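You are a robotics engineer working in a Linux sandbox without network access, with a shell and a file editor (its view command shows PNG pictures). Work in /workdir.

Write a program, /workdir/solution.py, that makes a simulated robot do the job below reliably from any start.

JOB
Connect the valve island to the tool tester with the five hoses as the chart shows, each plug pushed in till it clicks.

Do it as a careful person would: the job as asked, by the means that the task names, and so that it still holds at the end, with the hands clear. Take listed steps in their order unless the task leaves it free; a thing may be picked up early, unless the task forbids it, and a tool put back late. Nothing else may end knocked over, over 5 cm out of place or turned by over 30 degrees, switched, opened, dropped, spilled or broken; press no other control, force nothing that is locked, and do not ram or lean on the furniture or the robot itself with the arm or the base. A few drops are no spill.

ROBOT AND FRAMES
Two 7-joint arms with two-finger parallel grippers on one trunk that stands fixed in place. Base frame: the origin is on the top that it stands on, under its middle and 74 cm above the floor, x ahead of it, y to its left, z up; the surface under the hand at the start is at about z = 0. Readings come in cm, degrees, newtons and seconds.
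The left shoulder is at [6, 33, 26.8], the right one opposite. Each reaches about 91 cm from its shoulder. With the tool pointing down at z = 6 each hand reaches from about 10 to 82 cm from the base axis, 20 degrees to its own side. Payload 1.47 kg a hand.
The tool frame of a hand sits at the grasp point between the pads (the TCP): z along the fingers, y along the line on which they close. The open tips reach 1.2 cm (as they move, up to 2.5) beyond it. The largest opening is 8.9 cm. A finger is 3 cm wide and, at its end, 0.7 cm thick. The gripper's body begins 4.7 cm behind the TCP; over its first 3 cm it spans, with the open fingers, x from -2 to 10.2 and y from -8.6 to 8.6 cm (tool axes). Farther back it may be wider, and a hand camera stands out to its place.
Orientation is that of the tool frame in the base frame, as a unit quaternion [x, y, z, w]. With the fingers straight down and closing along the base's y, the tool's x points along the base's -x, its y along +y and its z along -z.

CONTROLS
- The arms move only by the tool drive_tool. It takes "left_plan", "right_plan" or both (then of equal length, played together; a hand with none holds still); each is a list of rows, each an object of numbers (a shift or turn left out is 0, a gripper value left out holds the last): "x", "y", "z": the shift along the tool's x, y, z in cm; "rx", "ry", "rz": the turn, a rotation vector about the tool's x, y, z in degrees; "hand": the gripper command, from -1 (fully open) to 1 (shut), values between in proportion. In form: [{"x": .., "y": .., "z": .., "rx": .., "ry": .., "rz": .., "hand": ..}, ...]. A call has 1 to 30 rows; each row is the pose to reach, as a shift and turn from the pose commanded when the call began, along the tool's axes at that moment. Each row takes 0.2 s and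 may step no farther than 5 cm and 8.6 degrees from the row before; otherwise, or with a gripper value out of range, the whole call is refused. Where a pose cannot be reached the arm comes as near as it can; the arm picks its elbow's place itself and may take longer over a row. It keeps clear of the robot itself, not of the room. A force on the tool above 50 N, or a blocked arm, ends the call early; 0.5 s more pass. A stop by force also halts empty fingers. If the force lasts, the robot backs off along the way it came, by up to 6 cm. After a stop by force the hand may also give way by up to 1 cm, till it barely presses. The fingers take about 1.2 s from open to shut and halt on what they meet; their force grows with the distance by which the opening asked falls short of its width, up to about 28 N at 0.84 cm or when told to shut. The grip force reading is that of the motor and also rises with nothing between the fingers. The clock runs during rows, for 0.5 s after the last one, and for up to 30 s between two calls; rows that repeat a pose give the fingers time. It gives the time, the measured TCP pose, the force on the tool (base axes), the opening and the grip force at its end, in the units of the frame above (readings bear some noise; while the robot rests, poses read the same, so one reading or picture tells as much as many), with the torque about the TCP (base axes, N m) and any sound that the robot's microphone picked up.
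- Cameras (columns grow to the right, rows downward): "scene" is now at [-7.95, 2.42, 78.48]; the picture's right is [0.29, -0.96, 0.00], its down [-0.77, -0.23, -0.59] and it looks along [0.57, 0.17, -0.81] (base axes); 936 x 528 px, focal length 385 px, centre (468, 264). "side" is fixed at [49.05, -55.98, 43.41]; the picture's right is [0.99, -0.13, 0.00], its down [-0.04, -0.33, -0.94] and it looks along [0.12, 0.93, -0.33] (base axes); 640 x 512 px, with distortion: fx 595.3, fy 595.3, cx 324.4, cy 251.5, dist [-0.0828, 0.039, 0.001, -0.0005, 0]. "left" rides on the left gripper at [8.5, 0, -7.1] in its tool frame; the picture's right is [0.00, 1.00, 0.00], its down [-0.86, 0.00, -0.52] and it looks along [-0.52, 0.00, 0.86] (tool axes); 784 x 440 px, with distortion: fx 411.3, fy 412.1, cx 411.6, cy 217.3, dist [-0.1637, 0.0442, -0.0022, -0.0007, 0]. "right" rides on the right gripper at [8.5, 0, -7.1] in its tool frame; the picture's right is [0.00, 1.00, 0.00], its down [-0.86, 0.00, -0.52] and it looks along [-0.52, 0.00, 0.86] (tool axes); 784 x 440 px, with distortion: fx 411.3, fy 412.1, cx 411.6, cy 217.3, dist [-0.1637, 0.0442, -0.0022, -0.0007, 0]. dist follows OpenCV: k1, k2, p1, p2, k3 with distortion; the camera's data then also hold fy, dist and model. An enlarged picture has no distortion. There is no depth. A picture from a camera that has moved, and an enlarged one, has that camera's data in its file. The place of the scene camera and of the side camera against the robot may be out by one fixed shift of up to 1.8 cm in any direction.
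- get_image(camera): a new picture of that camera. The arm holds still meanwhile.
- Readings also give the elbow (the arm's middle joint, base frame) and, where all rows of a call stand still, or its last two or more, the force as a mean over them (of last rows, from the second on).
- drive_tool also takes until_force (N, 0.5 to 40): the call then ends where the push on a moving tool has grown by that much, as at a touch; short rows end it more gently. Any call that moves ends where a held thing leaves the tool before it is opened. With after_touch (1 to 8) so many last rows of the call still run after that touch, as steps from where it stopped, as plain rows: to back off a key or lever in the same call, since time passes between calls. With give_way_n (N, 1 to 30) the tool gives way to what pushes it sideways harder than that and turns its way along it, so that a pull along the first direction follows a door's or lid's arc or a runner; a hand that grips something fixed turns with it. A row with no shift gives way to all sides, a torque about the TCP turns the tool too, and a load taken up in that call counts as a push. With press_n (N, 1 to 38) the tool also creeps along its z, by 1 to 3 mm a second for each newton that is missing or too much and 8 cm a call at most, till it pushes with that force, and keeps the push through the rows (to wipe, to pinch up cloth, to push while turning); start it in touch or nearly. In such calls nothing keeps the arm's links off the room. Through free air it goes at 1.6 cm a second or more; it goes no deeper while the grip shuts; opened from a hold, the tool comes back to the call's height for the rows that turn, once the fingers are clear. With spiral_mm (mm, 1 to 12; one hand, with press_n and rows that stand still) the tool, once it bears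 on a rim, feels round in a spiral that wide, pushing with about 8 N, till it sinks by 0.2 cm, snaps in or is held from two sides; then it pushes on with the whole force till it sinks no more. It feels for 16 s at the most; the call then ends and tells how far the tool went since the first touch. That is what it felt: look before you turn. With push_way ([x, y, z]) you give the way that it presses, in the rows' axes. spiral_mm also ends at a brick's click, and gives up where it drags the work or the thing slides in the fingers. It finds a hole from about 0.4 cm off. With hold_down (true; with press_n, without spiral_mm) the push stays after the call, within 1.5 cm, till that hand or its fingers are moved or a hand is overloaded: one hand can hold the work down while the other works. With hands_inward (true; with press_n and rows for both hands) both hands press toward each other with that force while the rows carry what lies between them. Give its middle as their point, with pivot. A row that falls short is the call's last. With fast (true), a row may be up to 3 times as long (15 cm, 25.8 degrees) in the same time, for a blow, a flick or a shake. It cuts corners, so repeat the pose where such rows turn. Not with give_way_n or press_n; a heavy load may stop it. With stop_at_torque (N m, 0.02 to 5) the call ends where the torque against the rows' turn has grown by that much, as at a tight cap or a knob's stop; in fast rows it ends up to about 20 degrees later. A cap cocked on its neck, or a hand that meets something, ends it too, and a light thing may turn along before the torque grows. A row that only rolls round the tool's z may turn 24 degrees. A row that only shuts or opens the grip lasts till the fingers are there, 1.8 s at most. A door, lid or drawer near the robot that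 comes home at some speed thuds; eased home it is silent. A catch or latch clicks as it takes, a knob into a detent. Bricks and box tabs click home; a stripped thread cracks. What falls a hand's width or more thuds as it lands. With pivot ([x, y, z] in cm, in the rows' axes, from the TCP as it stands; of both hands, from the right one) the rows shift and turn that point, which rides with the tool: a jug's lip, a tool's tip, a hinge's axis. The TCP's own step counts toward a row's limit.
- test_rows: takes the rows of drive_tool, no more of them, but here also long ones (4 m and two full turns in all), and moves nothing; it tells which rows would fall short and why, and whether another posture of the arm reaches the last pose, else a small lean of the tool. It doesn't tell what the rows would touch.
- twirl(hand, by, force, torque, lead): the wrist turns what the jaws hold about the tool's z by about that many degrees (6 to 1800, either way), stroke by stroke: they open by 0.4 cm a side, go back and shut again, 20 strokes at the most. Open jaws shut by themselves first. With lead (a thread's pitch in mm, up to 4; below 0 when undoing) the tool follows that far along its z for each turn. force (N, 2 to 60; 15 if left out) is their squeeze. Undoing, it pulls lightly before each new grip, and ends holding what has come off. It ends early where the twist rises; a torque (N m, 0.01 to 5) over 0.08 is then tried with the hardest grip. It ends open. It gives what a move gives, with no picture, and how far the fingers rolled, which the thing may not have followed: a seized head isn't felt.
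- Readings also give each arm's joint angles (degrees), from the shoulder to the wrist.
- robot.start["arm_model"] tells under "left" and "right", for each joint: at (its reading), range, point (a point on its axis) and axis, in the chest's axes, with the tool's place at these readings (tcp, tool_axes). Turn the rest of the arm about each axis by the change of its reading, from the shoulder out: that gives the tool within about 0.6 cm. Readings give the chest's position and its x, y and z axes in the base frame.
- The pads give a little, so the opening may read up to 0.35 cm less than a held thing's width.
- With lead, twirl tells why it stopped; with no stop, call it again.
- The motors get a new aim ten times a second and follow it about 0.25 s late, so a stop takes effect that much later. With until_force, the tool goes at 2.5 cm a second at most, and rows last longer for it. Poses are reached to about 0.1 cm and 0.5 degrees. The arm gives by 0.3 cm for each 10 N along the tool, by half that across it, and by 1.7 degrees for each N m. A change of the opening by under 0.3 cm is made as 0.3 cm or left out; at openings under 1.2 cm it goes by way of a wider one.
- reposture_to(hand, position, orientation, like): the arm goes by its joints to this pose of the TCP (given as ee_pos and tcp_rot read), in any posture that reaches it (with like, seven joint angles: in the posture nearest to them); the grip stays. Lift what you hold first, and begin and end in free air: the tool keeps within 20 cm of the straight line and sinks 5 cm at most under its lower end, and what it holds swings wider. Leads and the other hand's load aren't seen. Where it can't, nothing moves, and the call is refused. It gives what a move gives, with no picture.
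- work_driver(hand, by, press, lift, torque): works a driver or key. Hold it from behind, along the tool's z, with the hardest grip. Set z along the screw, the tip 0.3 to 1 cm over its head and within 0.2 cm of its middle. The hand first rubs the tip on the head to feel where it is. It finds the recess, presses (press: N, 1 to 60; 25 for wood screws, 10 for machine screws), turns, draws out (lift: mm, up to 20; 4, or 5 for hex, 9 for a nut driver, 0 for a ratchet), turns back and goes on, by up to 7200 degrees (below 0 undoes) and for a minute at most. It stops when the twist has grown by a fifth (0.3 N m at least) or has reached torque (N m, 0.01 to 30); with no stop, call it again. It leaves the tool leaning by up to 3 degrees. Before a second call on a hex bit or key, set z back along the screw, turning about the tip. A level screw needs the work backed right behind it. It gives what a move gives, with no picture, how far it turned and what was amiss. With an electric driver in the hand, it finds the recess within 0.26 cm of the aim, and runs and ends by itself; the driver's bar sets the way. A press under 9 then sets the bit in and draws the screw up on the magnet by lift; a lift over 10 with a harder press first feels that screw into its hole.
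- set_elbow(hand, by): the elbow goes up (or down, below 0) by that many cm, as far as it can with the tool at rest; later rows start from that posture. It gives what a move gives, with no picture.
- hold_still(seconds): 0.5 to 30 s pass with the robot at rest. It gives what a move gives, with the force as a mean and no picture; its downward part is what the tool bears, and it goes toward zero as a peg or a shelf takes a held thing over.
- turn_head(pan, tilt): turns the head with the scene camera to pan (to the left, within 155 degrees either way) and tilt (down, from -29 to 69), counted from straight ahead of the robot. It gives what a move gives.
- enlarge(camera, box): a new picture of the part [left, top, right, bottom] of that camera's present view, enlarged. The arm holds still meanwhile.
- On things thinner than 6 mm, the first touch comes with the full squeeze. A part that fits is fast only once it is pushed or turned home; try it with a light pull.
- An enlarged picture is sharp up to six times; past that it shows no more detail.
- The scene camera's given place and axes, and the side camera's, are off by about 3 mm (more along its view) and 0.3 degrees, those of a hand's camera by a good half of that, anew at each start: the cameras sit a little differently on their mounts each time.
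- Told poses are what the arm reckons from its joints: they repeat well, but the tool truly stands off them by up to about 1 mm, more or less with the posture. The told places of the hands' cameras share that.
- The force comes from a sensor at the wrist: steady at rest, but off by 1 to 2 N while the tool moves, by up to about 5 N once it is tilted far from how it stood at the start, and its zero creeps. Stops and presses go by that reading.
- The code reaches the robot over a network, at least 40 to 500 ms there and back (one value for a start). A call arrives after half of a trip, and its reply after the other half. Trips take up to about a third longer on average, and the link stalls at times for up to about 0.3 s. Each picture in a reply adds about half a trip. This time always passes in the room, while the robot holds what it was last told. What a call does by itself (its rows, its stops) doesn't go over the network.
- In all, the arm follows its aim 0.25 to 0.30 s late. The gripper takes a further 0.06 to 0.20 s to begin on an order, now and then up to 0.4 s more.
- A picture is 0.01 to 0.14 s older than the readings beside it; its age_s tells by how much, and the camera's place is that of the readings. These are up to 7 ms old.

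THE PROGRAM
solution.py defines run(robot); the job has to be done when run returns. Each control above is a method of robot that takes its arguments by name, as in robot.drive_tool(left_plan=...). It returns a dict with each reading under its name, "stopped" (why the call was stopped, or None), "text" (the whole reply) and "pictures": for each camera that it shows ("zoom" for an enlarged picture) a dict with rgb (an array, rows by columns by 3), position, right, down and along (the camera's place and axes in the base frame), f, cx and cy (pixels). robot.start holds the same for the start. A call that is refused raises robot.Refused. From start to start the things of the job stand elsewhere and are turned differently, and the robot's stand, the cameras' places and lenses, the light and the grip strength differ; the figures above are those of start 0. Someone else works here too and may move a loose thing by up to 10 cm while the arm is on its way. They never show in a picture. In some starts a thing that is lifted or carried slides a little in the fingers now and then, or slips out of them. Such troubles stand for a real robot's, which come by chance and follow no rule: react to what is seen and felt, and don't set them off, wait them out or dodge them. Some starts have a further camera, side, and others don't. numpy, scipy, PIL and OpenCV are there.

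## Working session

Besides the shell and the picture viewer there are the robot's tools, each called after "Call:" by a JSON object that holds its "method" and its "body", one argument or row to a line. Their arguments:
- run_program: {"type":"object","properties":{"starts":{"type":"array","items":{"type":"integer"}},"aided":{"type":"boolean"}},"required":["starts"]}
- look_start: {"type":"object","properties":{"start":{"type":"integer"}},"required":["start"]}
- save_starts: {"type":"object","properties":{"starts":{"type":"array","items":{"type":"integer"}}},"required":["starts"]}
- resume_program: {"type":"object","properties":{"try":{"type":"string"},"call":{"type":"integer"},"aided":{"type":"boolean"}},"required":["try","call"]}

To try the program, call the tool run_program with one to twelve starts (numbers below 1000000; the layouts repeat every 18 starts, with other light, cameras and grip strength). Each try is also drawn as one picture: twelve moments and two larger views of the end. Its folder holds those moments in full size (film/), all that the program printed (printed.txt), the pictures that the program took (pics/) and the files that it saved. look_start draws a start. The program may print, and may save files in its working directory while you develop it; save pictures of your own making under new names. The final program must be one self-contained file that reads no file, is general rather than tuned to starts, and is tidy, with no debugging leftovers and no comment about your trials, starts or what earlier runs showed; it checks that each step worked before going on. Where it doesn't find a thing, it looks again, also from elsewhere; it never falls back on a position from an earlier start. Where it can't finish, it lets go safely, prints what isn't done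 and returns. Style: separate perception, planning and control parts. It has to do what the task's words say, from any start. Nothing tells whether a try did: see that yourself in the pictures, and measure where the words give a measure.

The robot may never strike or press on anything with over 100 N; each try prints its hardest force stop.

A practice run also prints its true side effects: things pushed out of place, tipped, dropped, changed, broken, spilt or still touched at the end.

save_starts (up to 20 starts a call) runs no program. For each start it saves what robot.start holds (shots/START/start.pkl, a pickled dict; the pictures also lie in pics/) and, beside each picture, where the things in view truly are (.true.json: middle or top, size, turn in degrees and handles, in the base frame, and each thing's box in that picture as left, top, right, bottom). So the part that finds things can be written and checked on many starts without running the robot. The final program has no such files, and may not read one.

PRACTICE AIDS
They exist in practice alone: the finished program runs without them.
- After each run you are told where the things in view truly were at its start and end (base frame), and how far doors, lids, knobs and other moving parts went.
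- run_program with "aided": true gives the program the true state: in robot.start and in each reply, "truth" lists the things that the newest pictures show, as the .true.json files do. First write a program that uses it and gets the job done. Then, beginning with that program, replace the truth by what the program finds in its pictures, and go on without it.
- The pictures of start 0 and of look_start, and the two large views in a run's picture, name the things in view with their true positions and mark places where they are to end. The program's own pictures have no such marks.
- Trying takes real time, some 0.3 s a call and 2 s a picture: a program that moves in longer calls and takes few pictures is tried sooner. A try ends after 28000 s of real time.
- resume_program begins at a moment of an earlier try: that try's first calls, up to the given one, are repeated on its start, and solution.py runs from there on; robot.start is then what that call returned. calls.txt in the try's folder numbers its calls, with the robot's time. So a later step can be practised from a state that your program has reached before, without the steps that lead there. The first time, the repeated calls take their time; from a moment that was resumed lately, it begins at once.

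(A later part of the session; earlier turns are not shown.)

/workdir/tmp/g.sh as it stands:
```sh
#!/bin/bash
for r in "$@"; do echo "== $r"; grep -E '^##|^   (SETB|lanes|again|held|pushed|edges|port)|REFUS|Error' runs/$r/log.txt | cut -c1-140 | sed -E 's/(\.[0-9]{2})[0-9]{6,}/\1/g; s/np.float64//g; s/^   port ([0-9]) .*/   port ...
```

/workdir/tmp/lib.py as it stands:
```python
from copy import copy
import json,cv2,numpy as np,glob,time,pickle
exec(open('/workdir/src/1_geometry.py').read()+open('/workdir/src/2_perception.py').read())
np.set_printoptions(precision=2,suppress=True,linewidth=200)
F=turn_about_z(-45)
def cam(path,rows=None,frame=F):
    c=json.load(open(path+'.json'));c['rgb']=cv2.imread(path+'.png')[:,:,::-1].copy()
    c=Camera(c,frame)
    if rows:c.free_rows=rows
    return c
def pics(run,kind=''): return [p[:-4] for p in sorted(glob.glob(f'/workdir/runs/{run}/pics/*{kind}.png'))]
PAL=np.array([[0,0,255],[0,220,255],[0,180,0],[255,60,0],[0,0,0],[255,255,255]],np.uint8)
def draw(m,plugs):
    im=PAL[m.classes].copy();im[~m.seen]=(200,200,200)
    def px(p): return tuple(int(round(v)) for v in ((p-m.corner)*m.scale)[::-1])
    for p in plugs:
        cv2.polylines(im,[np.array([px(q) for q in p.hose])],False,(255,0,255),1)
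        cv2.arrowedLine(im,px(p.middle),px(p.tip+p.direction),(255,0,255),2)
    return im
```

```bash
cd /workdir && cp -r src src_023 && tmp/g.sh 023_start2 023_start10 023_start15 023_start7 | cut -c1-150 | sed 's/ ht .* pu / pu /' | uniq -c | cut -c5-
```

```text
  1 == 023_start2
  1  
  1  ## mount [0.02 0.02 -0.1]
  1     edges ((35.17), (86.64))
  1     lanes {'blue': 10.3, 'green': 14.6, 'yellow': 19.0, 'black': 23.3, 'red': 27.7}
  1  ## take green [14.82 39.46] r21.1 h88  ag [-0.2 -0.15] dh 0.1
  1  ## take yellow [24.29 40.37] r17.8 h93  ag [-0.07 -0.18] dh 0.4
  1  ## take red [31.44 49.89] r17.8 h95  ag [-0.06 -0.21] dh 1.5
  1 port7 ## take black [20.45 51.99] r3.5 h-93  ag [-0.17 0.24] dh -1.0 pu True 1.06 [-1.45 0.02 -0.04]
  1  ## take red [26.69 18.27] r25.8 h108  ag [0.02 -0.19] dh 0.9
  1  ## take blue [10.91 32.56] r12.2 h98  ag [-0.2 -0.22] dh -0.1
  1  ## take yellow [21.27 30.65] r17.9 h94  ag [-0.1 -0.18] dh -0.7
  1  ## shift [-7.87 0.] 0.0
  1  ## take red [28.54 29.6] r9.9 h82  ag [-0.06 -0.18] dh -0.1
  1 port4 ## take black [26.69 34.72] r3.5 h92 
  1     SETBACK the black hose doesn't lie as it did
  1 port4 ## take black [26.66 34.64] r3.5 h91 
  1     SETBACK the black hose doesn't lie as it did
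  1     SETBACK the black hose's free end can't be reached
  1  ## shift [3.22 1.81] -0.19
  1  ## take black [26.35 40.13] r9.1 h96  ag [-0.04 -0.17] dh -0.5
  1 port4 ## take black [30.07 36.66] r3.5 h93  ag [-0.03 -0.04] dh 0.0 pu True 0.93 [-1.32 -0.02 0.02]
  1 port8 ## take red [20.96 35.94] r3.5 h-91  ag [0.18 1.59] dh -2.0 pu False 0.56 [-1.9 0.11 -0.06]
  1  ## gaps []
  1  ## take red [29.76 52.89] r17.8 h98  ag [-0.06 -0.18] dh -1.8
  1  ## take yellow [28.33 48.66] r14.7 h105 HOIST ag [-0.02 -0.2] dh -0.0
  1 port8 ## take red [32.4 35.56] r3.5 h-100  ag [-0.08 0.14] dh 0.0 pu True 1.01 [-1.35 0.04 0.03]
  1 port2 ## take red [29.57 39.56] r3.5 h92  ag [-0.08 0.03] dh 0.0 pu True 0.99 [-1.3 -0.04 -0.04]
  1  ## slide [18.6 35.48 3.94]
  1 port9 ## take yellow [19.46 38.63] r3.5 h-91  ag [-0.12 0.12] dh 0.0 pu True 1.14 [-1.42 0.05 -0.19]
  1 port3 ## take yellow [25.26 41.98] r3.5 h82  ag [-0.08 -0.08] dh 1.0 pu True 0.88 [-1.3 -0.03 -0.03]
  1 port5 ## take green [16.06 33.75] r3.5 h-89  ag [-0.11 0.23] dh -1.0 pu True 1.08 [-1.33 -0.02 -0.04]
  1 port1 ## take green [25.16 28.16] r3.5 h81  ag [-0.05 -0.13] dh 0.0 pu True 1.10 [-1.29 -0.02 -0.01]
  1     lanes {'blue': 15.8}
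  1  ## take blue [10.46 31.28] r19.5 h87  ag [-0.26 -0.18] dh 1.7
  1     lanes {'blue': 15.8}
  1 port6 ## take blue [16.99 33.83] r3.5 h-89  ag [-0.1 0.12] dh 0.0 pu True 0.99 [-1.15 0.01 0.08]
  1     lanes {'blue': 15.8}
  1 port0 ## take blue [25.26 31.45] r3.5 h82  ag [-0.06 -0.08] dh 0.0 pu True 1.07 [-1.43 0.01 -0.03]
  1  ## gaps [0.1, 0.1, 0.1, 0.15, 0.1]
  1  ## gaps [0.15, 0.15, 0.15, 0.1, 0.15]
  1 
  1 == 023_start10
  1  
  1  ## mount [0.1 0.21 -0.43]
  1     edges ((35.08), (91.81))
  1     lanes {'green': 10.4, 'blue': 14.7, 'black': 19.0, 'yellow': 23.3, 'red': 27.6}
  1  ## take yellow [24.06 43.4] r14.7 h116 HOIST
  1     SETBACK the yellow hose doesn't lie as it did
  1  ## take red [31.56 51.26] r13.0 h100  ag [0.15 -0.16] dh 0.2
  1  ## take yellow [26.59 35.83] r6.7 h102 HOIST ag [0.09 -0.11] dh -0.3
  1  ## take yellow [25.32 21.38] r25.8 h101  ag [-0. -0.16] dh 0.7
  1  ## take black [22.24 47.63] r12.2 h99 HOIST ag [0.03 -0.11] dh -0.5
  1  127 REFUSED reposture_to travel<glide<draw_aside it found no way there; nothing moved
  1  ## take blue [20.33 43.87] r15.4 h100  ag [0.05 -0.18] dh 0.2
  1  ## take green [9.64 37.71] r2.7 h-95 roll-16  ag [0.14 0.17] dh 0.0
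  1  ## shift [-7. -0.] 0.0
  1  ## take red [30.57 33.66] r8.3 h93  ag [0.06 -0.14] dh -1.0
  1 port8 ## take red [23.25 38.33] r3.5 h-86  ag [-0. 0.32] dh 0.0 pu False -0.01 [-0.46 -0.0
  1  ## take yellow [24.53 21.43] r26.7 h99  ag [0.06 -0.17] dh 0.9
  1 port2 ## take red [22.48 41.77] r3.5 h84  ag [0.07 -0.27] dh 0.0 pu False -0.00 [-0.4 -0.0
  1 port9 ## take yellow [26.45 38.78] r3.5 h-96  ag [0.12 0.24] dh 0.0 pu False -0.01 [-0.35 0
  1 port3 ## take yellow [26.6 46.93] r3.5 h89  ag [0.12 -0.24] dh 1.0 pu True 0.94 [-1.44 0.02 -0.03]
  1  ## slide [17.8 38.7 3.94]
  1 port6 ## take blue [17.31 43.7] r3.5 h-87  ag [0.08 0.3] dh -1.0 pu True 0.98 [-1.42 -0.03 0.11]
  1  ## shift [7.16 1.19] 18.39
  1  ## take blue [20.46 42.11] r9.9 h72  ag [0.38 0.95] dh 2.2
  1 port0 ## take blue [28.17 37.17] r3.5 h91  ag [0.12 -0.25] dh 0.0 pu True 1.01 [-1.34 -0.05 -0.01]
  1 port7 ## take black [19.7 35.68] r3.5 h-96  ag [0.06 0.27] dh -1.0 pu True 1.08 [-1.31 0.01 -0.02]
  1 port4 ## take black [25.79 40.07] r3.5 h85  ag [0.01 -0.44] dh 1.0 pu True 1.12 [-1.38 0.05 0.04]
  1     lanes {'green': 15.9}
  1  ## take green [10.44 34.06] r13.0 h98  ag [-0.02 -0.19] dh 0.1
  1     lanes {'green': 15.9}
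  1 port5 ## take green [12.86 38.62] r3.5 h-85  ag [0.07 0.39] dh 0.0 pu True 0.99 [-1.24 -0.05 -0.09]
  1     lanes {'green': 15.9}
  1 port1 ## take green [24.65 32.47] r3.5 h84  ag [0.07 -0.35] dh 0.0 pu True 1.16 [-1.37 0.01 -0.18]
  1  ## gaps [0.0, 0.05, 0.05, 0.0, -0.1]
  1  ## gaps [0.0, 0.0, -0.05, 0.0, 0.0]
  1 
  1 == 023_start15
  1  
  1  ## mount [0.05 0.05 -0.24]
  1     edges ((35.26), (91.72))
  1     lanes {'green': 10.4, 'yellow': 14.7, 'blue': 19.1, 'red': 23.4, 'black': 27.8}
  1  ## take red [22.6 34.93] r7.5 h84 HOIST ag [-0.3 -0.17] dh -0.4
  1  ## take red [24.6 20.86] r25.9 h107  ag [-0.25 -0.24] dh 0.9
  1  ## take yellow [12.08 36.65] r8.2 h83 HOIST ag [-0.23 -0.19] dh 0.3
  1  ## take yellow [17.29 21.41] r27.5 h108  ag [-0.25 -0.27] dh 0.6
  1  ## take blue [20.5 48.86] r12.2 h98  ag [-0.17 -0.19] dh 0.0
  1  ## take black [29.46 38.4] r11.5 h104  ag [-0.13 -0.29] dh -0.2
  1  ## take green [9.17 37.25] r2.7 h-105 roll-16  ag [-0.07 0.1] dh 0.0
  1  ## slide [28.29 39.24 3.94]
  1  ## shift [0. 7.] 0.0
  1  ## take black [26.09 23.41] r19.4 h94  ag [-0.24 -0.2] dh 0.4
  1 port7 ## take black [24.46 46.27] r3.5 h-92  ag [-0.05 0.15] dh 0.0 pu True 0.97 [-1.45 -0.04 -0.09]
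  1  ## take red [24.73 18.43] r28.2 h96  ag [-0.2 -0.17] dh 0.7
  1  ## shift [-9.05 0.] 0.0
  1  ## take red [25.8 34.06] r8.2 h83  ag [-0.19 -0.16] dh 0.3
  1  ## shift [4.04 1.28] 2.40
  1  ## take black [23.45 44.86] r9.1 h87  ag [-0.15 -0.18] dh -0.4
  1 port4 ## take black [27.47 40.74] r3.5 h88  ag [-0.11 -0.25] dh 0.0 pu True 1.18 [-1.55 0. -0.1]
  1  ## slide [17.28 39.07 3.94]
  1  ## shift [4. 4.] 0.0
  1  ## take red [18.37 24.03] r21.8 h107  ag [-0.23 -0.27] dh 2.0
  1 port8 ## take red [18.67 46.01] r3.5 h-80  ag [0.01 0.02] dh 1.0 pu True 1.02 [-1.22 -0. 0.05]
  1 port2 ## take red [26.42 43.44] r3.5 h88  ag [-0.11 -0.16] dh 0.0 pu True 1.17 [-1.47 -0.02 -0.13]
  1 port6 ## take blue [21.52 38.74] r3.5 h-90  ag [-0.11 0.2] dh -1.0 pu True 1.06 [-1.27 0.02 0.01]
  1 port0 ## take blue [26.85 36.56] r3.5 h86  ag [-0.14 -0.12] dh 0.0 pu True 0.91 [-1.45 -0.03 -0.04]
  1 port9 ## take yellow [15.34 39.01] r3.5 h-85  ag [-0.06 0.12] dh 0.0 pu True 0.96 [-1.13 0.02 -0.03]
  1 port3 ## take yellow [24.4 46.76] r3.5 h83  ag [-0.12 -0.26] dh 0.0 pu True 1.00 [-1.44 -0. -0.06]
  1     lanes {'green': 15.9}
  1  ## take green [10.74 33.42] r12.2 h99  ag [-0.15 -1.44] dh -0.9
  1     lanes {'green': 15.9}
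  1 port5 ## take green [15.15 40.93] r3.5 h-90  ag [-0.01 0.36] dh 1.0 pu True 1.05 [-1.25 -0.02 0.02]
  1     lanes {'green': 15.9}
  1 port1 ## take green [24.67 32.73] r3.5 h82  ag [-0.11 -0.1] dh -1.0 pu True 1.15 [-1.4 0. -0.11]
  1  ## gaps [0.0, 0.05, 0.0, 0.05, 0.0]
  1  ## gaps [0.15, 0.15, 0.2, 0.15, 0.25]
  1 
  1 == 023_start7
  1  
  1  ## mount [-0.02 0.07 0.15]
  1     edges ((35.20), (97.02))
  1     lanes {'green': 10.5, 'yellow': 14.8, 'blue': 19.1, 'black': 23.4, 'red': 27.7}
  1  ## take red [30.71 46.95] r10.7 h96  ag [-0.13 -0.18] dh -0.8
  1  ## take yellow [18.42 51.04] r10.7 h103 HOIST ag [-0.19 -0.23] dh 0.1
  1  ## take green [13.68 44.86] r9.0 h94  ag [-0.27 -0.2] dh 1.0
  1  ## take black [25.06 48.4] r13.9 h101  ag [-0.46 0.99] dh 1.3
  1  ## take blue [20.62 49.85] r16.2 h103  ag [-0.25 -0.25] dh 0.1
  1 port8 ## take red [28.48 43.75] r3.5 h-90  ag [0.01 -0.07] dh -1.0 pu True 1.11 [-1.51 0.05 -0.04]
  1  ## shift [4.73 4.55] -7.80
  1  ## take red [23. 51.7] r10.7 h98  ag [-0.06 -0.2] dh 0.3
  1 port2 ## take red [28.06 49.56] r3.5 h90  ag [-0.15 -0.27] dh -1.0 pu True 1.04 [-1.49 -0.02 0.06]
  1  ## slide [23.3 46.07 3.94]
  1  ## slide [23.37 46.28 3.94]
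  1 port9 ## take yellow [23.46 47.13] r3.5 h-96  ag [-0.07 -0.08] dh 0.0 pu True 1.02 [-1.37 0.07 -0.11]
  1  ## take blue [19.61 20.95] r30.7 h86  ag [-0.1 -0.18] dh 2.4
  1  ## take black [24.79 21.4] r10.7 h84 HOIST ag [-0.06 -0.17] dh 0.1
  1 port3 ## take yellow [24.32 51.56] r3.5 h89  ag [-0.19 -0.2] dh 0.0 pu True 0.91 [-1.29 -0.01 -0.07]
  1 port7 ## take black [24.5 43.78] r3.5 h-95  ag [-0.05 0.02] dh 0.0 pu True 1.11 [-1.31 -0.05 -0.11]
  1 port4 ## take black [27.35 45.2] r3.5 h87  ag [-0.16 -0.31] dh 0.0 pu True 1.11 [-1.48 0.05 0.03]
  1 port6 ## take blue [19.26 43.75] r3.5 h-88  ag [-0.05 -0.] dh -1.0 pu True 0.97 [-1.19 -0.11 -0.03]
  1 port0 ## take blue [24.46 41.02] r3.5 h81  ag [-0.13 -0.14] dh 1.0 pu True 0.98 [-1.27 -0.06 -0.05]
  1     lanes {'green': 16.0}
  1  ## take green [11.27 25.72] r10.7 h92  ag [-0.31 -0.19] dh 1.2
  1     lanes {'green': 16.0}
  1 port5 ## take green [15.65 43.34] r3.5 h-90  ag [-0.03 0.18] dh -1.0 pu True 1.06 [-1.3 -0.03 -0.03]
  1     lanes {'green': 16.0}
  1 port1 ## take green [24.66 38.07] r3.5 h81  ag [-0.19 -0.4] dh 0.0 pu True 0.97 [-1.39 0.02 -0.02]
  1  ## gaps [0.15, 0.1, 0.05, 0.05, 0.05]
  1  ## gaps [0.1, 0.1, 0.1, 0.0, 0.0]
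  1 
```

```bash
cd /workdir && for s in 15 7; do grep -n -i -B12 -A8 'stopped' runs/023_start$s/log.txt | cut -c1-260 | head -60; echo ======; done
```

```text
36-   plugs red [([22.09, 30.16], -96, 104, 0.0), ([30.21, 74.91], 78, 104, 0.0)]
37-   plugs yellow [([16.59, 76.29], 84, 104, 0.0), ([11.47, 31.01], -97, 104, 0.0)]
38-   plugs green [([9.22, 37.17], -106, 104, 0.0), ([7.99, 81.82], 107, 104, 0.0)]
39-   plugs blue [([20.72, 84.71], 90, 104, 0.0), ([20.81, 39.17], -90, 104, 0.0)]
40-   plugs black [([30.51, 29.97], -87, 105, 1.2), ([23.25, 74.91], 100, 104, 2.0)]
41-   lanes {'green': 10.4, 'yellow': 14.7, 'blue': 19.1, 'red': 23.4, 'black': 27.8}
42-## take red [22.6  34.93] r7.5 h84  HOIST
43-28 35.9 travel<look_again<g p [22.58 34.9  12.47] h84 F [-0.14 -0.    0.  ] w 2.4 q [122, 30, -91, 133, 38, 54, 44]
44-29 get_image look<look_again<g<take
45-   again [-0.3  -0.17] dh -0.4
46-30 37.5 follow<take<g p [22.28 34.83 10.09] h83 F [-0.07  0.07  0.2 ] w 1.72 q [119, 30, -86, 135, 40, 50, 43]
47-31 38.7 follow<touch_down<take p [22.32 34.77  4.03] h83 F [0.21 0.21 0.2 ] w 1.72 q [106, 33, -69, 135, 48, 42, 38]
48:32 41.0 nudge<touch_down<take p [22.35 34.8   2.53] h83 F [0.14 0.14 0.5 ] w 1.72 q  stopped in row 9 (left hand): the force on the tool changed by as much as was asked; the commanded pose now lies on the row's line, as far along as the tool got
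49-33 41.8 nudge<touch_down<take p [22.34 34.8   2.63] h83 F [0.14 0.28 0.  ] w 1.72 q 
50-34 43.2 nudge<close_on<take p [22.34 34.79  2.63] h83 F [0.26 0.21 0.03] w 0.52 q 
51-35 44.1 follow<draw_aside<stage_one p [22.25 34.78  7.58] h83 F [0.78 0.21 0.  ] w 0.52 q [113, 29, -78, 135, 41, 46, 42]
52-36 45.2 travel<glide<draw_aside p [22.22 34.86 13.54] h85 F [ 0.42  0.   -0.2 ] w 0.52 q [125, 30, -94, 132, 37, 56, 46]
53-37 46.3 travel<glide<draw_aside p [22.26 34.79 19.55] h86 F [ 0.42  0.28 -0.4 ] w 0.52 q [129, 37, -105, 127, 39, 69, 44]
54-38 47.2 travel<glide<draw_aside p [22.27 34.77 25.54] h87 F [ 0.14 -0.28 -0.8 ] w 0.52 q [131, 37, -112, 121, 35, 78, 48]
55-39 48.2 travel<glide<draw_aside p [22.27 34.8  31.47] h88 F [-0.28  0.28 -0.1 ] w 0.52 q [128, 41, -116, 112, 36, 89, 47]
56-40 49.2 travel<glide<draw_aside p [22.32 34.76 37.45] h90 F [0.14 0.14 0.  ] w 0.52 q [125, 38, -118, 102, 33, 97, 50]
--
75-59 get_image look<survey<handle_next<advance
76-   plugs red [([24.52, 43.74], 88, 82, 0.0)]
77-   plugs yellow [([11.42, 31.09], -97, 104, 0.0), ([16.51, 76.31], 84, 104, 0.0)]
78-   plugs green [([9.17, 37.26], -105, 104, 0.0), ([7.92, 81.89], 107, 104, 0.0)]
79-   plugs blue [([20.67, 84.84], 91, 104, 0.0), ([20.82, 39.27], -90, 104, 0.0)]
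80-   plugs black [([30.69, 29.69], -84, 104, 0.0), ([23.19, 74.69], 98, 104, 0.0)]
81-## take red [24.6  20.86] r25.9 h107  
82-60 78.2 travel<look_again<g p [24.53 20.82 12.52] h107 F [ 0.42 -0.14 -0.4 ] w 2.44 q [135, 30, -86, 129, 38, 55, 87]
83-61 get_image look<look_again<g<take
84-   again [-0.25 -0.24] dh 0.9
85-62 79.8 follow<take<g p [24.39 20.7  10.01] h107 F [-0.14 -0.    0.  ] w 1.72 q [131, 31, -80, 130, 41, 51, 86]
86-63 80.9 follow<touch_down<take p [24.4  20.67  4.02] h108 F [-0.07  0.49  0.1 ] w 1.72 q [121, 35, -67, 131, 49, 44, 82]
87:64 83.2 nudge<touch_down<take p [24.4  20.67  2.56] h108 F [-0.42  0.42  0.3 ] w 1.72 q  stopped in row 8 (left hand): the force on the tool changed by as much as was asked; the commanded pose now lies on the row's line, as far along as the tool got
88-65 84.0 nudge<touch_down<take p [24.38 20.62  2.72] h108 F [-0.14  0.14 -0.1 ] w 1.72 q 
89-66 85.5 nudge<close_on<take p [24.38 20.62  2.72] h108 F [-0.05  0.28 -0.1 ] w 0.52 q 
90-67 86.5 follow<draw_aside<stage_one p [24.3  20.69  7.43] h108 F [-0.14  0.28 -0.1 ] w 0.52 q [126, 31, -74, 131, 42, 47, 85]
91-68 87.5 travel<glide<draw_aside p [24.39 16.48  7.57] h92 F [ 0.14 -0.14 -0.4 ] w 0.52 q [124, 24, -65, 130, 33, 43, 81]
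92-69 88.3 travel<glide<draw_aside p [24.36 16.5   7.54] h92 F [ 0.14 -0.14 -0.1 ] w 0.52 q [124, 24, -65, 130, 33, 43, 81]
93-70 89.1 travel<glide<draw_aside p [24.37 16.5   7.54] h92 F [ 0.21 -0.21 -0.1 ] w 0.52 q [124, 24, -65, 130, 33, 43, 81]
94-71 91.7 nudge<lay_down<draw_aside p [24.31 16.56  2.91] h92 F [ 0.21 -0.21 -0.2 ] w 0.52 q 
95-72 92.8 nudge<grip<lay_down p [24.31 16.56  2.91] h92 F [ 0.11 -0.01 -0.1 ] w 1.72 q 
--
100-77 get_image look<survey<handle_next<advance
101-   plugs red [([26.01, 39.66], 87, 71, 0.0)]
102-   plugs yellow [([11.39, 31.09], -97, 104, 0.0), ([16.54, 76.29], 84, 104, 0.0)]
103-   plugs green [([9.19, 37.29], -106, 104, 0.0), ([7.95, 81.91], 106, 104, 0.0)]
104-   plugs blue [([20.69, 84.79], 90, 104, 0.0), ([20.79, 39.23], -90, 104, 0.0)]
105-   plugs black [([30.67, 29.69], -84, 105, 0.0), ([23.19, 74.61], 99, 104, 0.0)]
106-## take yellow [12.08 36.65] r8.2 h83  HOIST
107-78 103.9 travel<look_again<g p [12.06 36.66 12.46] h83 F [-0.07  0.07  0.2 ] w 2.44 q [142, 43, -114, 151, 46, 60, 31]
108-79 get_image look<look_again<g<take
109-   again [-0.23 -0.19] dh 0.3
110-80 105.5 follow<take<g p [11.87 36.43 10.05] h84 F [-0.28  0.14  0.2 ] w 1.72 q [140, 41, -109, 153, 49, 56, 30]
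111-81 106.7 follow<touch_down<take p [11.88 36.53  4.02] h84 F [-0.35  0.64 -0.3 ] w 1.72 q [129, 33, -92, 154, 55, 41, 27]
112:82 109.0 nudge<touch_down<take p [11.9  36.41  2.52] h84 F [-0.35 -0.35  0.7 ] w 1.72 q  stopped in row 9 (left hand): the force on the tool changed by as much as was asked; the commanded pose now lies on the row's line, as far along as the tool got
113-83 109.8 nudge<touch_down<take p [11.88 36.43  2.6 ] h84 F [-0.35  0.21  0.  ] w 1.72 q 
114-84 111.2 nudge<close_on<take p [11.89 36.41  2.69] h84 F [-0.21  0.45  0.04] w 0.56 q 
115-85 112.2 follow<draw_aside<stage_one p [11.79 36.57  7.45] h84 F [-0.35  0.64 -0.6 ] w 0.56 q [137, 37, -103, 154, 51, 49, 30]
======
36-   plugs red [([29.73, 84.47], 91, 104, 0.0), ([31.05, 38.96], -88, 104, 0.0)]
37-   plugs yellow [([9.58, 87.65], 99, 103, 0.0), ([20.78, 43.48], -74, 103, 0.0)]
38-   plugs green [([15.26, 83.45], 90, 103, 1.2), ([14.08, 38.48], -86, 103, 0.8)]
39-   plugs blue [([21.18, 82.35], 91, 104, 0.0), ([21.93, 36.8], -92, 104, 0.0)]
40-   plugs black [([24.5, 82.63], 92, 105, 0.0), ([25.96, 37.35], -88, 104, 0.0)]
41-   lanes {'green': 10.5, 'yellow': 14.8, 'blue': 19.1, 'black': 23.4, 'red': 27.7}
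42-## take red [30.71 46.95] r10.7 h96  
43-28 39.1 travel<look_again<g p [30.66 46.94 12.44] h96 F [-0.14 -0.14  0.5 ] w 2.44 q [86, 58, -83, 105, 60, 76, 37]
44-29 get_image look<look_again<g<take
45-   again [-0.13 -0.18] dh -0.8
46-30 40.9 follow<take<g p [30.57 46.8  10.09] h95 F [-0.21 -0.07  0.2 ] w 1.72 q [86, 59, -80, 107, 62, 73, 35]
47-31 42.3 follow<touch_down<take p [30.67 46.79  4.11] h95 F [0.21 0.21 0.1 ] w 1.72 q [84, 63, -74, 108, 68, 68, 33]
48:32 44.8 nudge<touch_down<take p [30.67 46.72  2.54] h95 F [-0.21 -0.35  0.4 ] w 1.77 q  stopped in row 9 (left hand): the force on the tool changed by as much as was asked; the commanded pose now lies on the row's line, as far along as the tool got
49-33 45.7 nudge<touch_down<take p [30.67 46.72  2.62] h95 F [ 0.14 -0.57  0.1 ] w 1.72 q 
50-34 47.0 nudge<close_on<take p [30.67 46.72  2.62] h95 F [ 0.01 -0.36  0.06] w 0.57 q 
51-35 48.0 follow<draw_aside<stage_one p [30.56 46.77  7.49] h95 F [ 0.21 -0.07 -0.4 ] w 0.57 q [85, 60, -77, 108, 63, 70, 35]
52-36 49.2 travel<glide<draw_aside p [27.75 41.76  7.51] h90 F [ 0.21 -0.07 -0.2 ] w 0.57 q [94, 46, -74, 119, 54, 59, 36]
53-37 50.2 travel<glide<draw_aside p [27.7  36.44  7.44] h90 F [-0.    0.14 -0.4 ] w 0.57 q [102, 43, -74, 122, 52, 57, 43]
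54-38 51.4 travel<glide<draw_aside p [27.67 30.54  7.42] h90 F [-0.    0.14  0.3 ] w 0.57 q [105, 32, -67, 125, 41, 48, 57]
55-39 52.5 travel<glide<draw_aside p [27.75 24.66  7.45] h90 F [ 0.57  0.28 -0.3 ] w 0.57 q [106, 26, -59, 126, 32, 44, 70]
56-40 53.5 travel<glide<draw_aside p [27.69 18.72  7.45] h90 F [ 0.14  0.14 -0.2 ] w 0.57 q [112, 27, -58, 124, 32, 45, 77]
--
65-49 get_image look<survey<handle_next<advance
66-   plugs red [([28.48, 44.6], 90, 71, 0.0)]
67-   plugs yellow [([9.56, 87.59], 99, 103, 0.0), ([20.78, 43.4], -74, 104, 0.0)]
68-   plugs green [([14.02, 38.5], -86, 103, 1.2), ([15.2, 83.39], 91, 103, 1.2)]
69-   plugs blue [([21.16, 82.25], 91, 103, 0.0), ([21.93, 36.85], -92, 103, 0.0)]
70-   plugs black [([24.48, 82.57], 92, 103, 0.0), ([25.88, 37.3], -88, 104, 0.0)]
71-## take yellow [18.42 51.04] r10.7 h103  HOIST
72-50 71.0 travel<look_again<g p [18.43 51.03 12.52] h103 F [0.21 0.49 0.3 ] w 2.37 q [93, 58, -94, 126, 61, 75, 28]
73-51 get_image look<look_again<g<take
74-   again [-0.19 -0.23] dh 0.1
75-52 72.8 follow<take<g p [18.22 50.79  9.96] h103 F [0.35 0.49 0.1 ] w 1.64 q [93, 59, -90, 128, 64, 72, 27]
76-53 74.1 follow<touch_down<take p [18.19 50.84  4.08] h103 F [-0.07 -0.07  0.3 ] w 1.64 q [89, 61, -81, 129, 71, 66, 24]
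77:54 76.5 nudge<touch_down<take p [18.25 50.82  2.54] h103 F [ 0.   -0.14  1.3 ] w 1.64 q  stopped in row 9 (left hand): the force on the tool changed by as much as was asked; the commanded pose now lies on the row's line, as far along as the tool got
78-55 77.3 nudge<touch_down<take p [18.26 50.81  2.63] h103 F [0.14 0.14 0.6 ] w 1.64 q 
79-56 78.8 nudge<close_on<take p [18.26 50.81  2.62] h103 F [0.16 0.2  0.44] w 0.52 q 
80-57 79.9 follow<draw_aside<stage_one p [18.15 50.79  7.59] h103 F [0.42 0.14 0.  ] w 0.52 q [91, 58, -86, 129, 66, 68, 26]
81-58 81.0 travel<glide<draw_aside p [18.13 50.77 14.12] h101 F [-0.    0.14  0.2 ] w 0.52 q [95, 57, -97, 126, 59, 76, 26]
82-59 82.1 travel<glide<draw_aside p [18.2  50.77 20.68] h100 F [ 0.07 -0.21 -0.6 ] w 0.52 q [96, 55, -105, 121, 53, 83, 27]
83-60 83.2 travel<glide<draw_aside p [18.26 50.77 27.24] h98 F [ 0.49 -0.21  0.2 ] w 0.52 q [96, 52, -111, 113, 48, 91, 27]
84-61 84.2 travel<glide<draw_aside p [18.17 50.78 33.71] h96 F [ 0.71  0.42 -0.2 ] w 0.52 q [94, 48, -114, 104, 43, 98, 28]
85-62 85.3 travel<glide<draw_aside p [18.22 50.81 40.3 ] h94 F [ 0.28  0.   -0.6 ] w 0.52 q [89, 43, -115, 91, 40, 106, 28]
--
104-81 get_image look<survey<handle_next<advance
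105-   plugs red [([28.5, 44.6], 90, 71, 0.0)]
106-   plugs yellow [([22.95, 44.35], 72, 72, 0.0)]
107-   plugs green [([15.26, 83.37], 90, 103, 0.0), ([14.05, 38.47], -87, 103, 0.0)]
108-   plugs blue [([21.18, 82.3], 91, 104, 1.6), ([21.98, 36.75], -90, 103, 1.2)]
109-   plugs black [([25.9, 37.32], -89, 105, 0.0), ([24.5, 82.57], 93, 103, 0.0)]
110-## take green [13.68 44.86] r9.0 h94  
111-82 115.2 travel<look_again<g p [13.66 44.8  12.45] h95 F [0.21 0.07 0.  ] w 2.44 q [122, 33, -106, 143, 40, 54, 35]
112-83 get_image look<look_again<g<take
113-   again [-0.27 -0.2 ] dh 1.0
114-84 117.0 follow<take<g p [13.42 44.68 10.1 ] h95 F [0.35 0.07 0.4 ] w 1.72 q [119, 31, -101, 145, 42, 50, 35]
115-85 118.3 follow<touch_down<take p [13.44 44.75  4.08] h96 F [0.85 0.28 0.4 ] w 1.72 q [102, 27, -80, 146, 47, 38, 33]
116:86 120.6 nudge<touch_down<take p [13.43 44.71  2.55] h96 F [0.35 0.07 1.2 ] w 1.72 q  stopped in row 8 (left hand): the force on the tool changed by as much as was asked; the commanded pose now lies on the row's line, as far along as the tool got
117-87 121.5 nudge<touch_down<take p [13.43 44.72  2.64] h96 F [ 0.57 -0.28  0.4 ] w 1.72 q 
118-88 123.0 nudge<close_on<take p [13.44 44.72  2.63] h96 F [ 0.47 -0.17  0.44] w 0.57 q 
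119-89 124.0 follow<draw_aside<stage_one p [13.35 44.66  7.57] h96 F [ 0.35  0.07 -0.5 ] w 0.57 q [114, 28, -94, 146, 42, 44, 36]
======
```

```bash
cd /workdir && for s in 15 7; do grep -n -i 'stopped' runs/023_start$s/log.txt | grep -v 'changed by as much' | cut -c1-400; grep -h 'slide' runs/023_start$s/log.txt | cut -c1-330; echo ======; done; grep -h 'slide' runs/023_start{2,10,17,8}/log.txt | cut -c1-330
```

```text
262:197 266.6 slide<g<free_plug p [28.54 39.74  3.88] h-96 F [-0.85 -0.28  1.3 ] w 0.0 q  stops so far: 1, the hardest at 50 N stopped in row 6 (left hand): the force on the tool passed its limit at 50 N (the readings are from after the stop); the commanded pose is now the measured one
## slide [28.29 39.24  3.94]
194 261.0 travel<slide<g p [28.26 39.19 13.87] h-96 F [-0.49  0.07 -0.1 ] w 2.4 q [100, 34, -77, 118, 39, 60, -138]
195 262.2 follow<slide<g p [28.33 39.32  5.99] h-96 F [-0.49  0.07  0.  ] w 0.0 q [92, 40, -66, 120, 49, 52, -143]
196 264.9 nudge<slide<g p [28.41 39.24  3.9 ] h-96 F [-0.57  0.28  0.2 ] w 0.0 q  stopped in row 10 (left hand): the force on the tool changed by as much as was asked; the commanded pose now lies on the row's line, as far along as the tool got
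197 266.6 slide<g<free_plug p [28.54 39.74  3.88] h-96 F [-0.85 -0.28  1.3 ] w 0.0 q  stops so far: 1, the hardest at 50 N stopped in row 6 (left hand): the force on the tool passed its limit at 50 N (the readings are from after the stop); the commanded pose is now the measured one
## slide [17.28 39.07  3.94]
329 437.6 travel<slide<g p [17.26 39.11 13.92] h-95 F [-0.42  0.42 -0.4 ] w 2.32 q [129, 37, -105, 140, 42, 59, -145] stops so far: 1, the hardest at 50 N
330 438.9 follow<slide<g p [17.24 39.05  5.96] h-95 F [-0.49  0.35  0.1 ] w 0.0 q [115, 33, -85, 143, 50, 45, -148] stops so far: 1, the hardest at 50 N
331 441.6 nudge<slide<g p [17.25 39.05  3.85] h-95 F [-0.35  0.07  0.6 ] w 0.0 q  stops so far: 1, the hardest at 50 N stopped in row 10 (left hand): the force on the tool changed by as much as was asked; the commanded pose now lies on the row's line, as far along as the tool got
332 445.4 slide<g<free_plug p [17.79 44.97  3.85] h-95 F [-0.35 -2.33  4.4 ] w 0.0 q  stops so far: 1, the hardest at 50 N
======
317:230 314.4 slide<g<free_plug p [23.45 47.04  3.89] h-93 F [-0.14 -0.28  1.6 ] w 0.0 q  stops so far: 1, the hardest at 50 N stopped in row 7 (left hand): the force on the tool passed its limit at 50 N (the readings are from after the stop); the commanded pose is now the measured one
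## slide [23.3  46.07  3.94]
227 308.3 travel<slide<g p [23.28 46.03 13.94] h-93 F [0.28 0.14 0.5 ] w 2.31 q [99, 41, -87, 122, 46, 64, -150]
228 309.7 follow<slide<g p [23.34 46.14  5.91] h-93 F [0.28 0.14 0.7 ] w 0.0 q [91, 45, -74, 125, 56, 55, -154]
229 312.5 nudge<slide<g p [23.38 46.08  3.87] h-93 F [ 0.   -0.57  1.6 ] w 0.0 q  stopped in row 10 (left hand): the force on the tool changed by as much as was asked; the commanded pose now lies on the row's line, as far along as the tool got
230 314.4 slide<g<free_plug p [23.45 47.04  3.89] h-93 F [-0.14 -0.28  1.6 ] w 0.0 q  stops so far: 1, the hardest at 50 N stopped in row 7 (left hand): the force on the tool passed its limit at 50 N (the readings are from after the stop); the commanded pose is now the measured one
## slide [23.37 46.28  3.94]
234 321.8 travel<slide<g p [23.33 46.26 13.89] h-94 F [0.35 0.07 0.3 ] w 2.39 q [98, 44, -88, 122, 49, 66, -153] stops so far: 1, the hardest at 50 N
235 323.1 follow<slide<g p [23.41 46.35  5.96] h-94 F [-0.14 -0.    0.1 ] w 0.0 q [91, 48, -75, 124, 58, 58, -157] stops so far: 1, the hardest at 50 N
236 325.8 nudge<slide<g p [23.45 46.34  3.86] h-94 F [0.28 0.14 1.  ] w 0.0 q  stops so far: 1, the hardest at 50 N stopped in row 10 (left hand): the force on the tool changed by as much as was asked; the commanded pose now lies on the row's line, as far along as the tool got
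237 329.5 slide<g<free_plug p [23.84 52.3   3.51] h-94 F [ 0.49 -0.07  0.6 ] w 0.0 q  stops so far: 1, the hardest at 50 N
======
## slide [18.6  35.48  3.94]
418 546.2 travel<slide<g p [18.64 35.5  13.95] h-95 F [ 0.49 -0.35  0.  ] w 2.3 q [137, 30, -107, 140, 36, 55, -134]
419 547.5 follow<slide<g p [18.56 35.45  5.92] h-95 F [ 0.35 -0.35  0.  ] w 0.0 q [118, 24, -82, 143, 40, 39, -136]
420 550.1 nudge<slide<g p [18.53 35.43  3.84] h-95 F [ 0.49 -0.64  1.1 ] w 0.0 q  stopped in row 10 (left hand): the force on the tool changed by as much as was asked; the commanded pose now lies on the row's line, as far along as the tool got
421 553.7 slide<g<free_plug p [19.15 41.41  3.84] h-95 F [ 0.78 -1.91  4.2 ] w 0.0 q 
## slide [17.8  38.7   3.94]
429 638.4 travel<slide<g p [17.76 38.76 13.92] h-85 F [-0.28 -0.    0.2 ] w 2.31 q [128, 37, -104, 139, 42, 59, -134]
430 639.8 follow<slide<g p [17.78 38.59  5.92] h-85 F [-0.07 -0.21 -0.3 ] w 0.0 q [114, 33, -83, 142, 50, 46, -138]
431 642.8 nudge<slide<g p [17.83 38.62  3.84] h-85 F [-0.28 -0.14  0.9 ] w 0.0 q  stopped in row 10 (left hand): the force on the tool changed by as much as was asked; the commanded pose now lies on the row's line, as far along as the tool got
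432 646.7 slide<g<free_plug p [17.35 44.58  3.83] h-85 F [-0.21 -1.91  3.8 ] w 0.0 q 
## slide [18.79 38.68  3.94]
289 386.1 travel<slide<g p [18.77 38.65 13.88] h-94 F [ 0.21 -0.35 -0.1 ] w 2.32 q [126, 36, -102, 137, 42, 59, -142]
290 387.4 follow<slide<g p [18.78 38.78  5.97] h-94 F [0.14 0.   0.1 ] w 0.0 q [112, 34, -82, 140, 49, 46, -146]
291 390.2 nudge<slide<g p [18.84 38.74  3.83] h-94 F [ 0.   -0.57  0.8 ] w 0.0 q  stopped in row 10 (left hand): the force on the tool changed by as much as was asked; the commanded pose now lies on the row's line, as far along as the tool got
292 393.9 slide<g<free_plug p [19.33 44.64  3.83] h-94 F [-0.35 -3.18  6.  ] w 0.0 q 
```

```bash
cd /workdir && cat tmp/pv.py tmp/sv.py && python3 tmp/pv.py 3 640 '023_start2@## slide@-1' '023_start10@## slide@-1' '023_start15@## slide@-1' '023_start7@## slide@-1' ; grep -l '## slide' runs/023_*/log.txt
```

```text
# pv.py run pattern [cols] [width]: the last picture before (or, with +n, the n-th after) each log line that matches
exec(open('/workdir/tmp/lib.py').read())
import re,sys
sys.path.insert(0,'/workdir/tmp');from sheet import sheet
def find(run,pat,off=0):
    L=open(f'/workdir/runs/{run}/log.txt').read().split('\n')
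    ps=[p for p in pics(run) if not p.split('/')[-1].startswith('000')]
    calls=[i for i,l in enumerate(L) if re.match(r'\d+ (get_image|enlarge)',l)]
    return [ps[np.searchsorted(calls,i)-1+off]+'.png' for i,l in enumerate(L) if re.search(pat,l)]
if __name__=='__main__':
    fs=[]
    cols,w=int(sys.argv[1]),int(sys.argv[2])
    for a in sys.argv[3:]:
        run,pat,*rest=a.split('@');f=find(run,pat,int(rest[0]) if rest else 0)
        fs+=f if len(rest)<2 else [f[int(k)] for k in rest[1].split(',')]
    sheet(fs,'/workdir/tmp/s.jpg',cols,w,labels=[f.split('runs/')[1].replace('/pics','')[:-4] for f in fs])
# sheet of survey pictures of runs: sv.py cols width run[:from:to] ...
import sys
exec(open('/workdir/tmp/lib.py').read())
sys.path.insert(0,'/workdir/tmp');from sheet import sheet
fs=[]
for a in sys.argv[3:]:
    r,*k=a.split(':')
    f=[p+'.png' for p in pics(r,'left') if json.load(open(p+'.json'))['position'][2]>47 and int(p[-9:-5].strip('/'))>20]
    print(r,len(f));fs+=f[slice(*map(int,k))] if k else f
sheet([cv2.imread(f)[:330] for f in fs],'/workdir/tmp/s.jpg',int(sys.argv[1]),int(sys.argv[2]),labels=[f.split('/')[3][9:]+':'+f[-12:-9] for f in fs])
runs/023_start10/log.txt
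runs/023_start15/log.txt
runs/023_start17/log.txt
runs/023_start2/log.txt
runs/023_start7/log.txt
```

```bash
cd /workdir && python3 tmp/pv.py 2 784 '023_start2@## slide' '023_start10@## slide' '023_start15@## slide' '023_start7@## slide@0@0' '023_start17@## slide'
```

```text
(no output)
```

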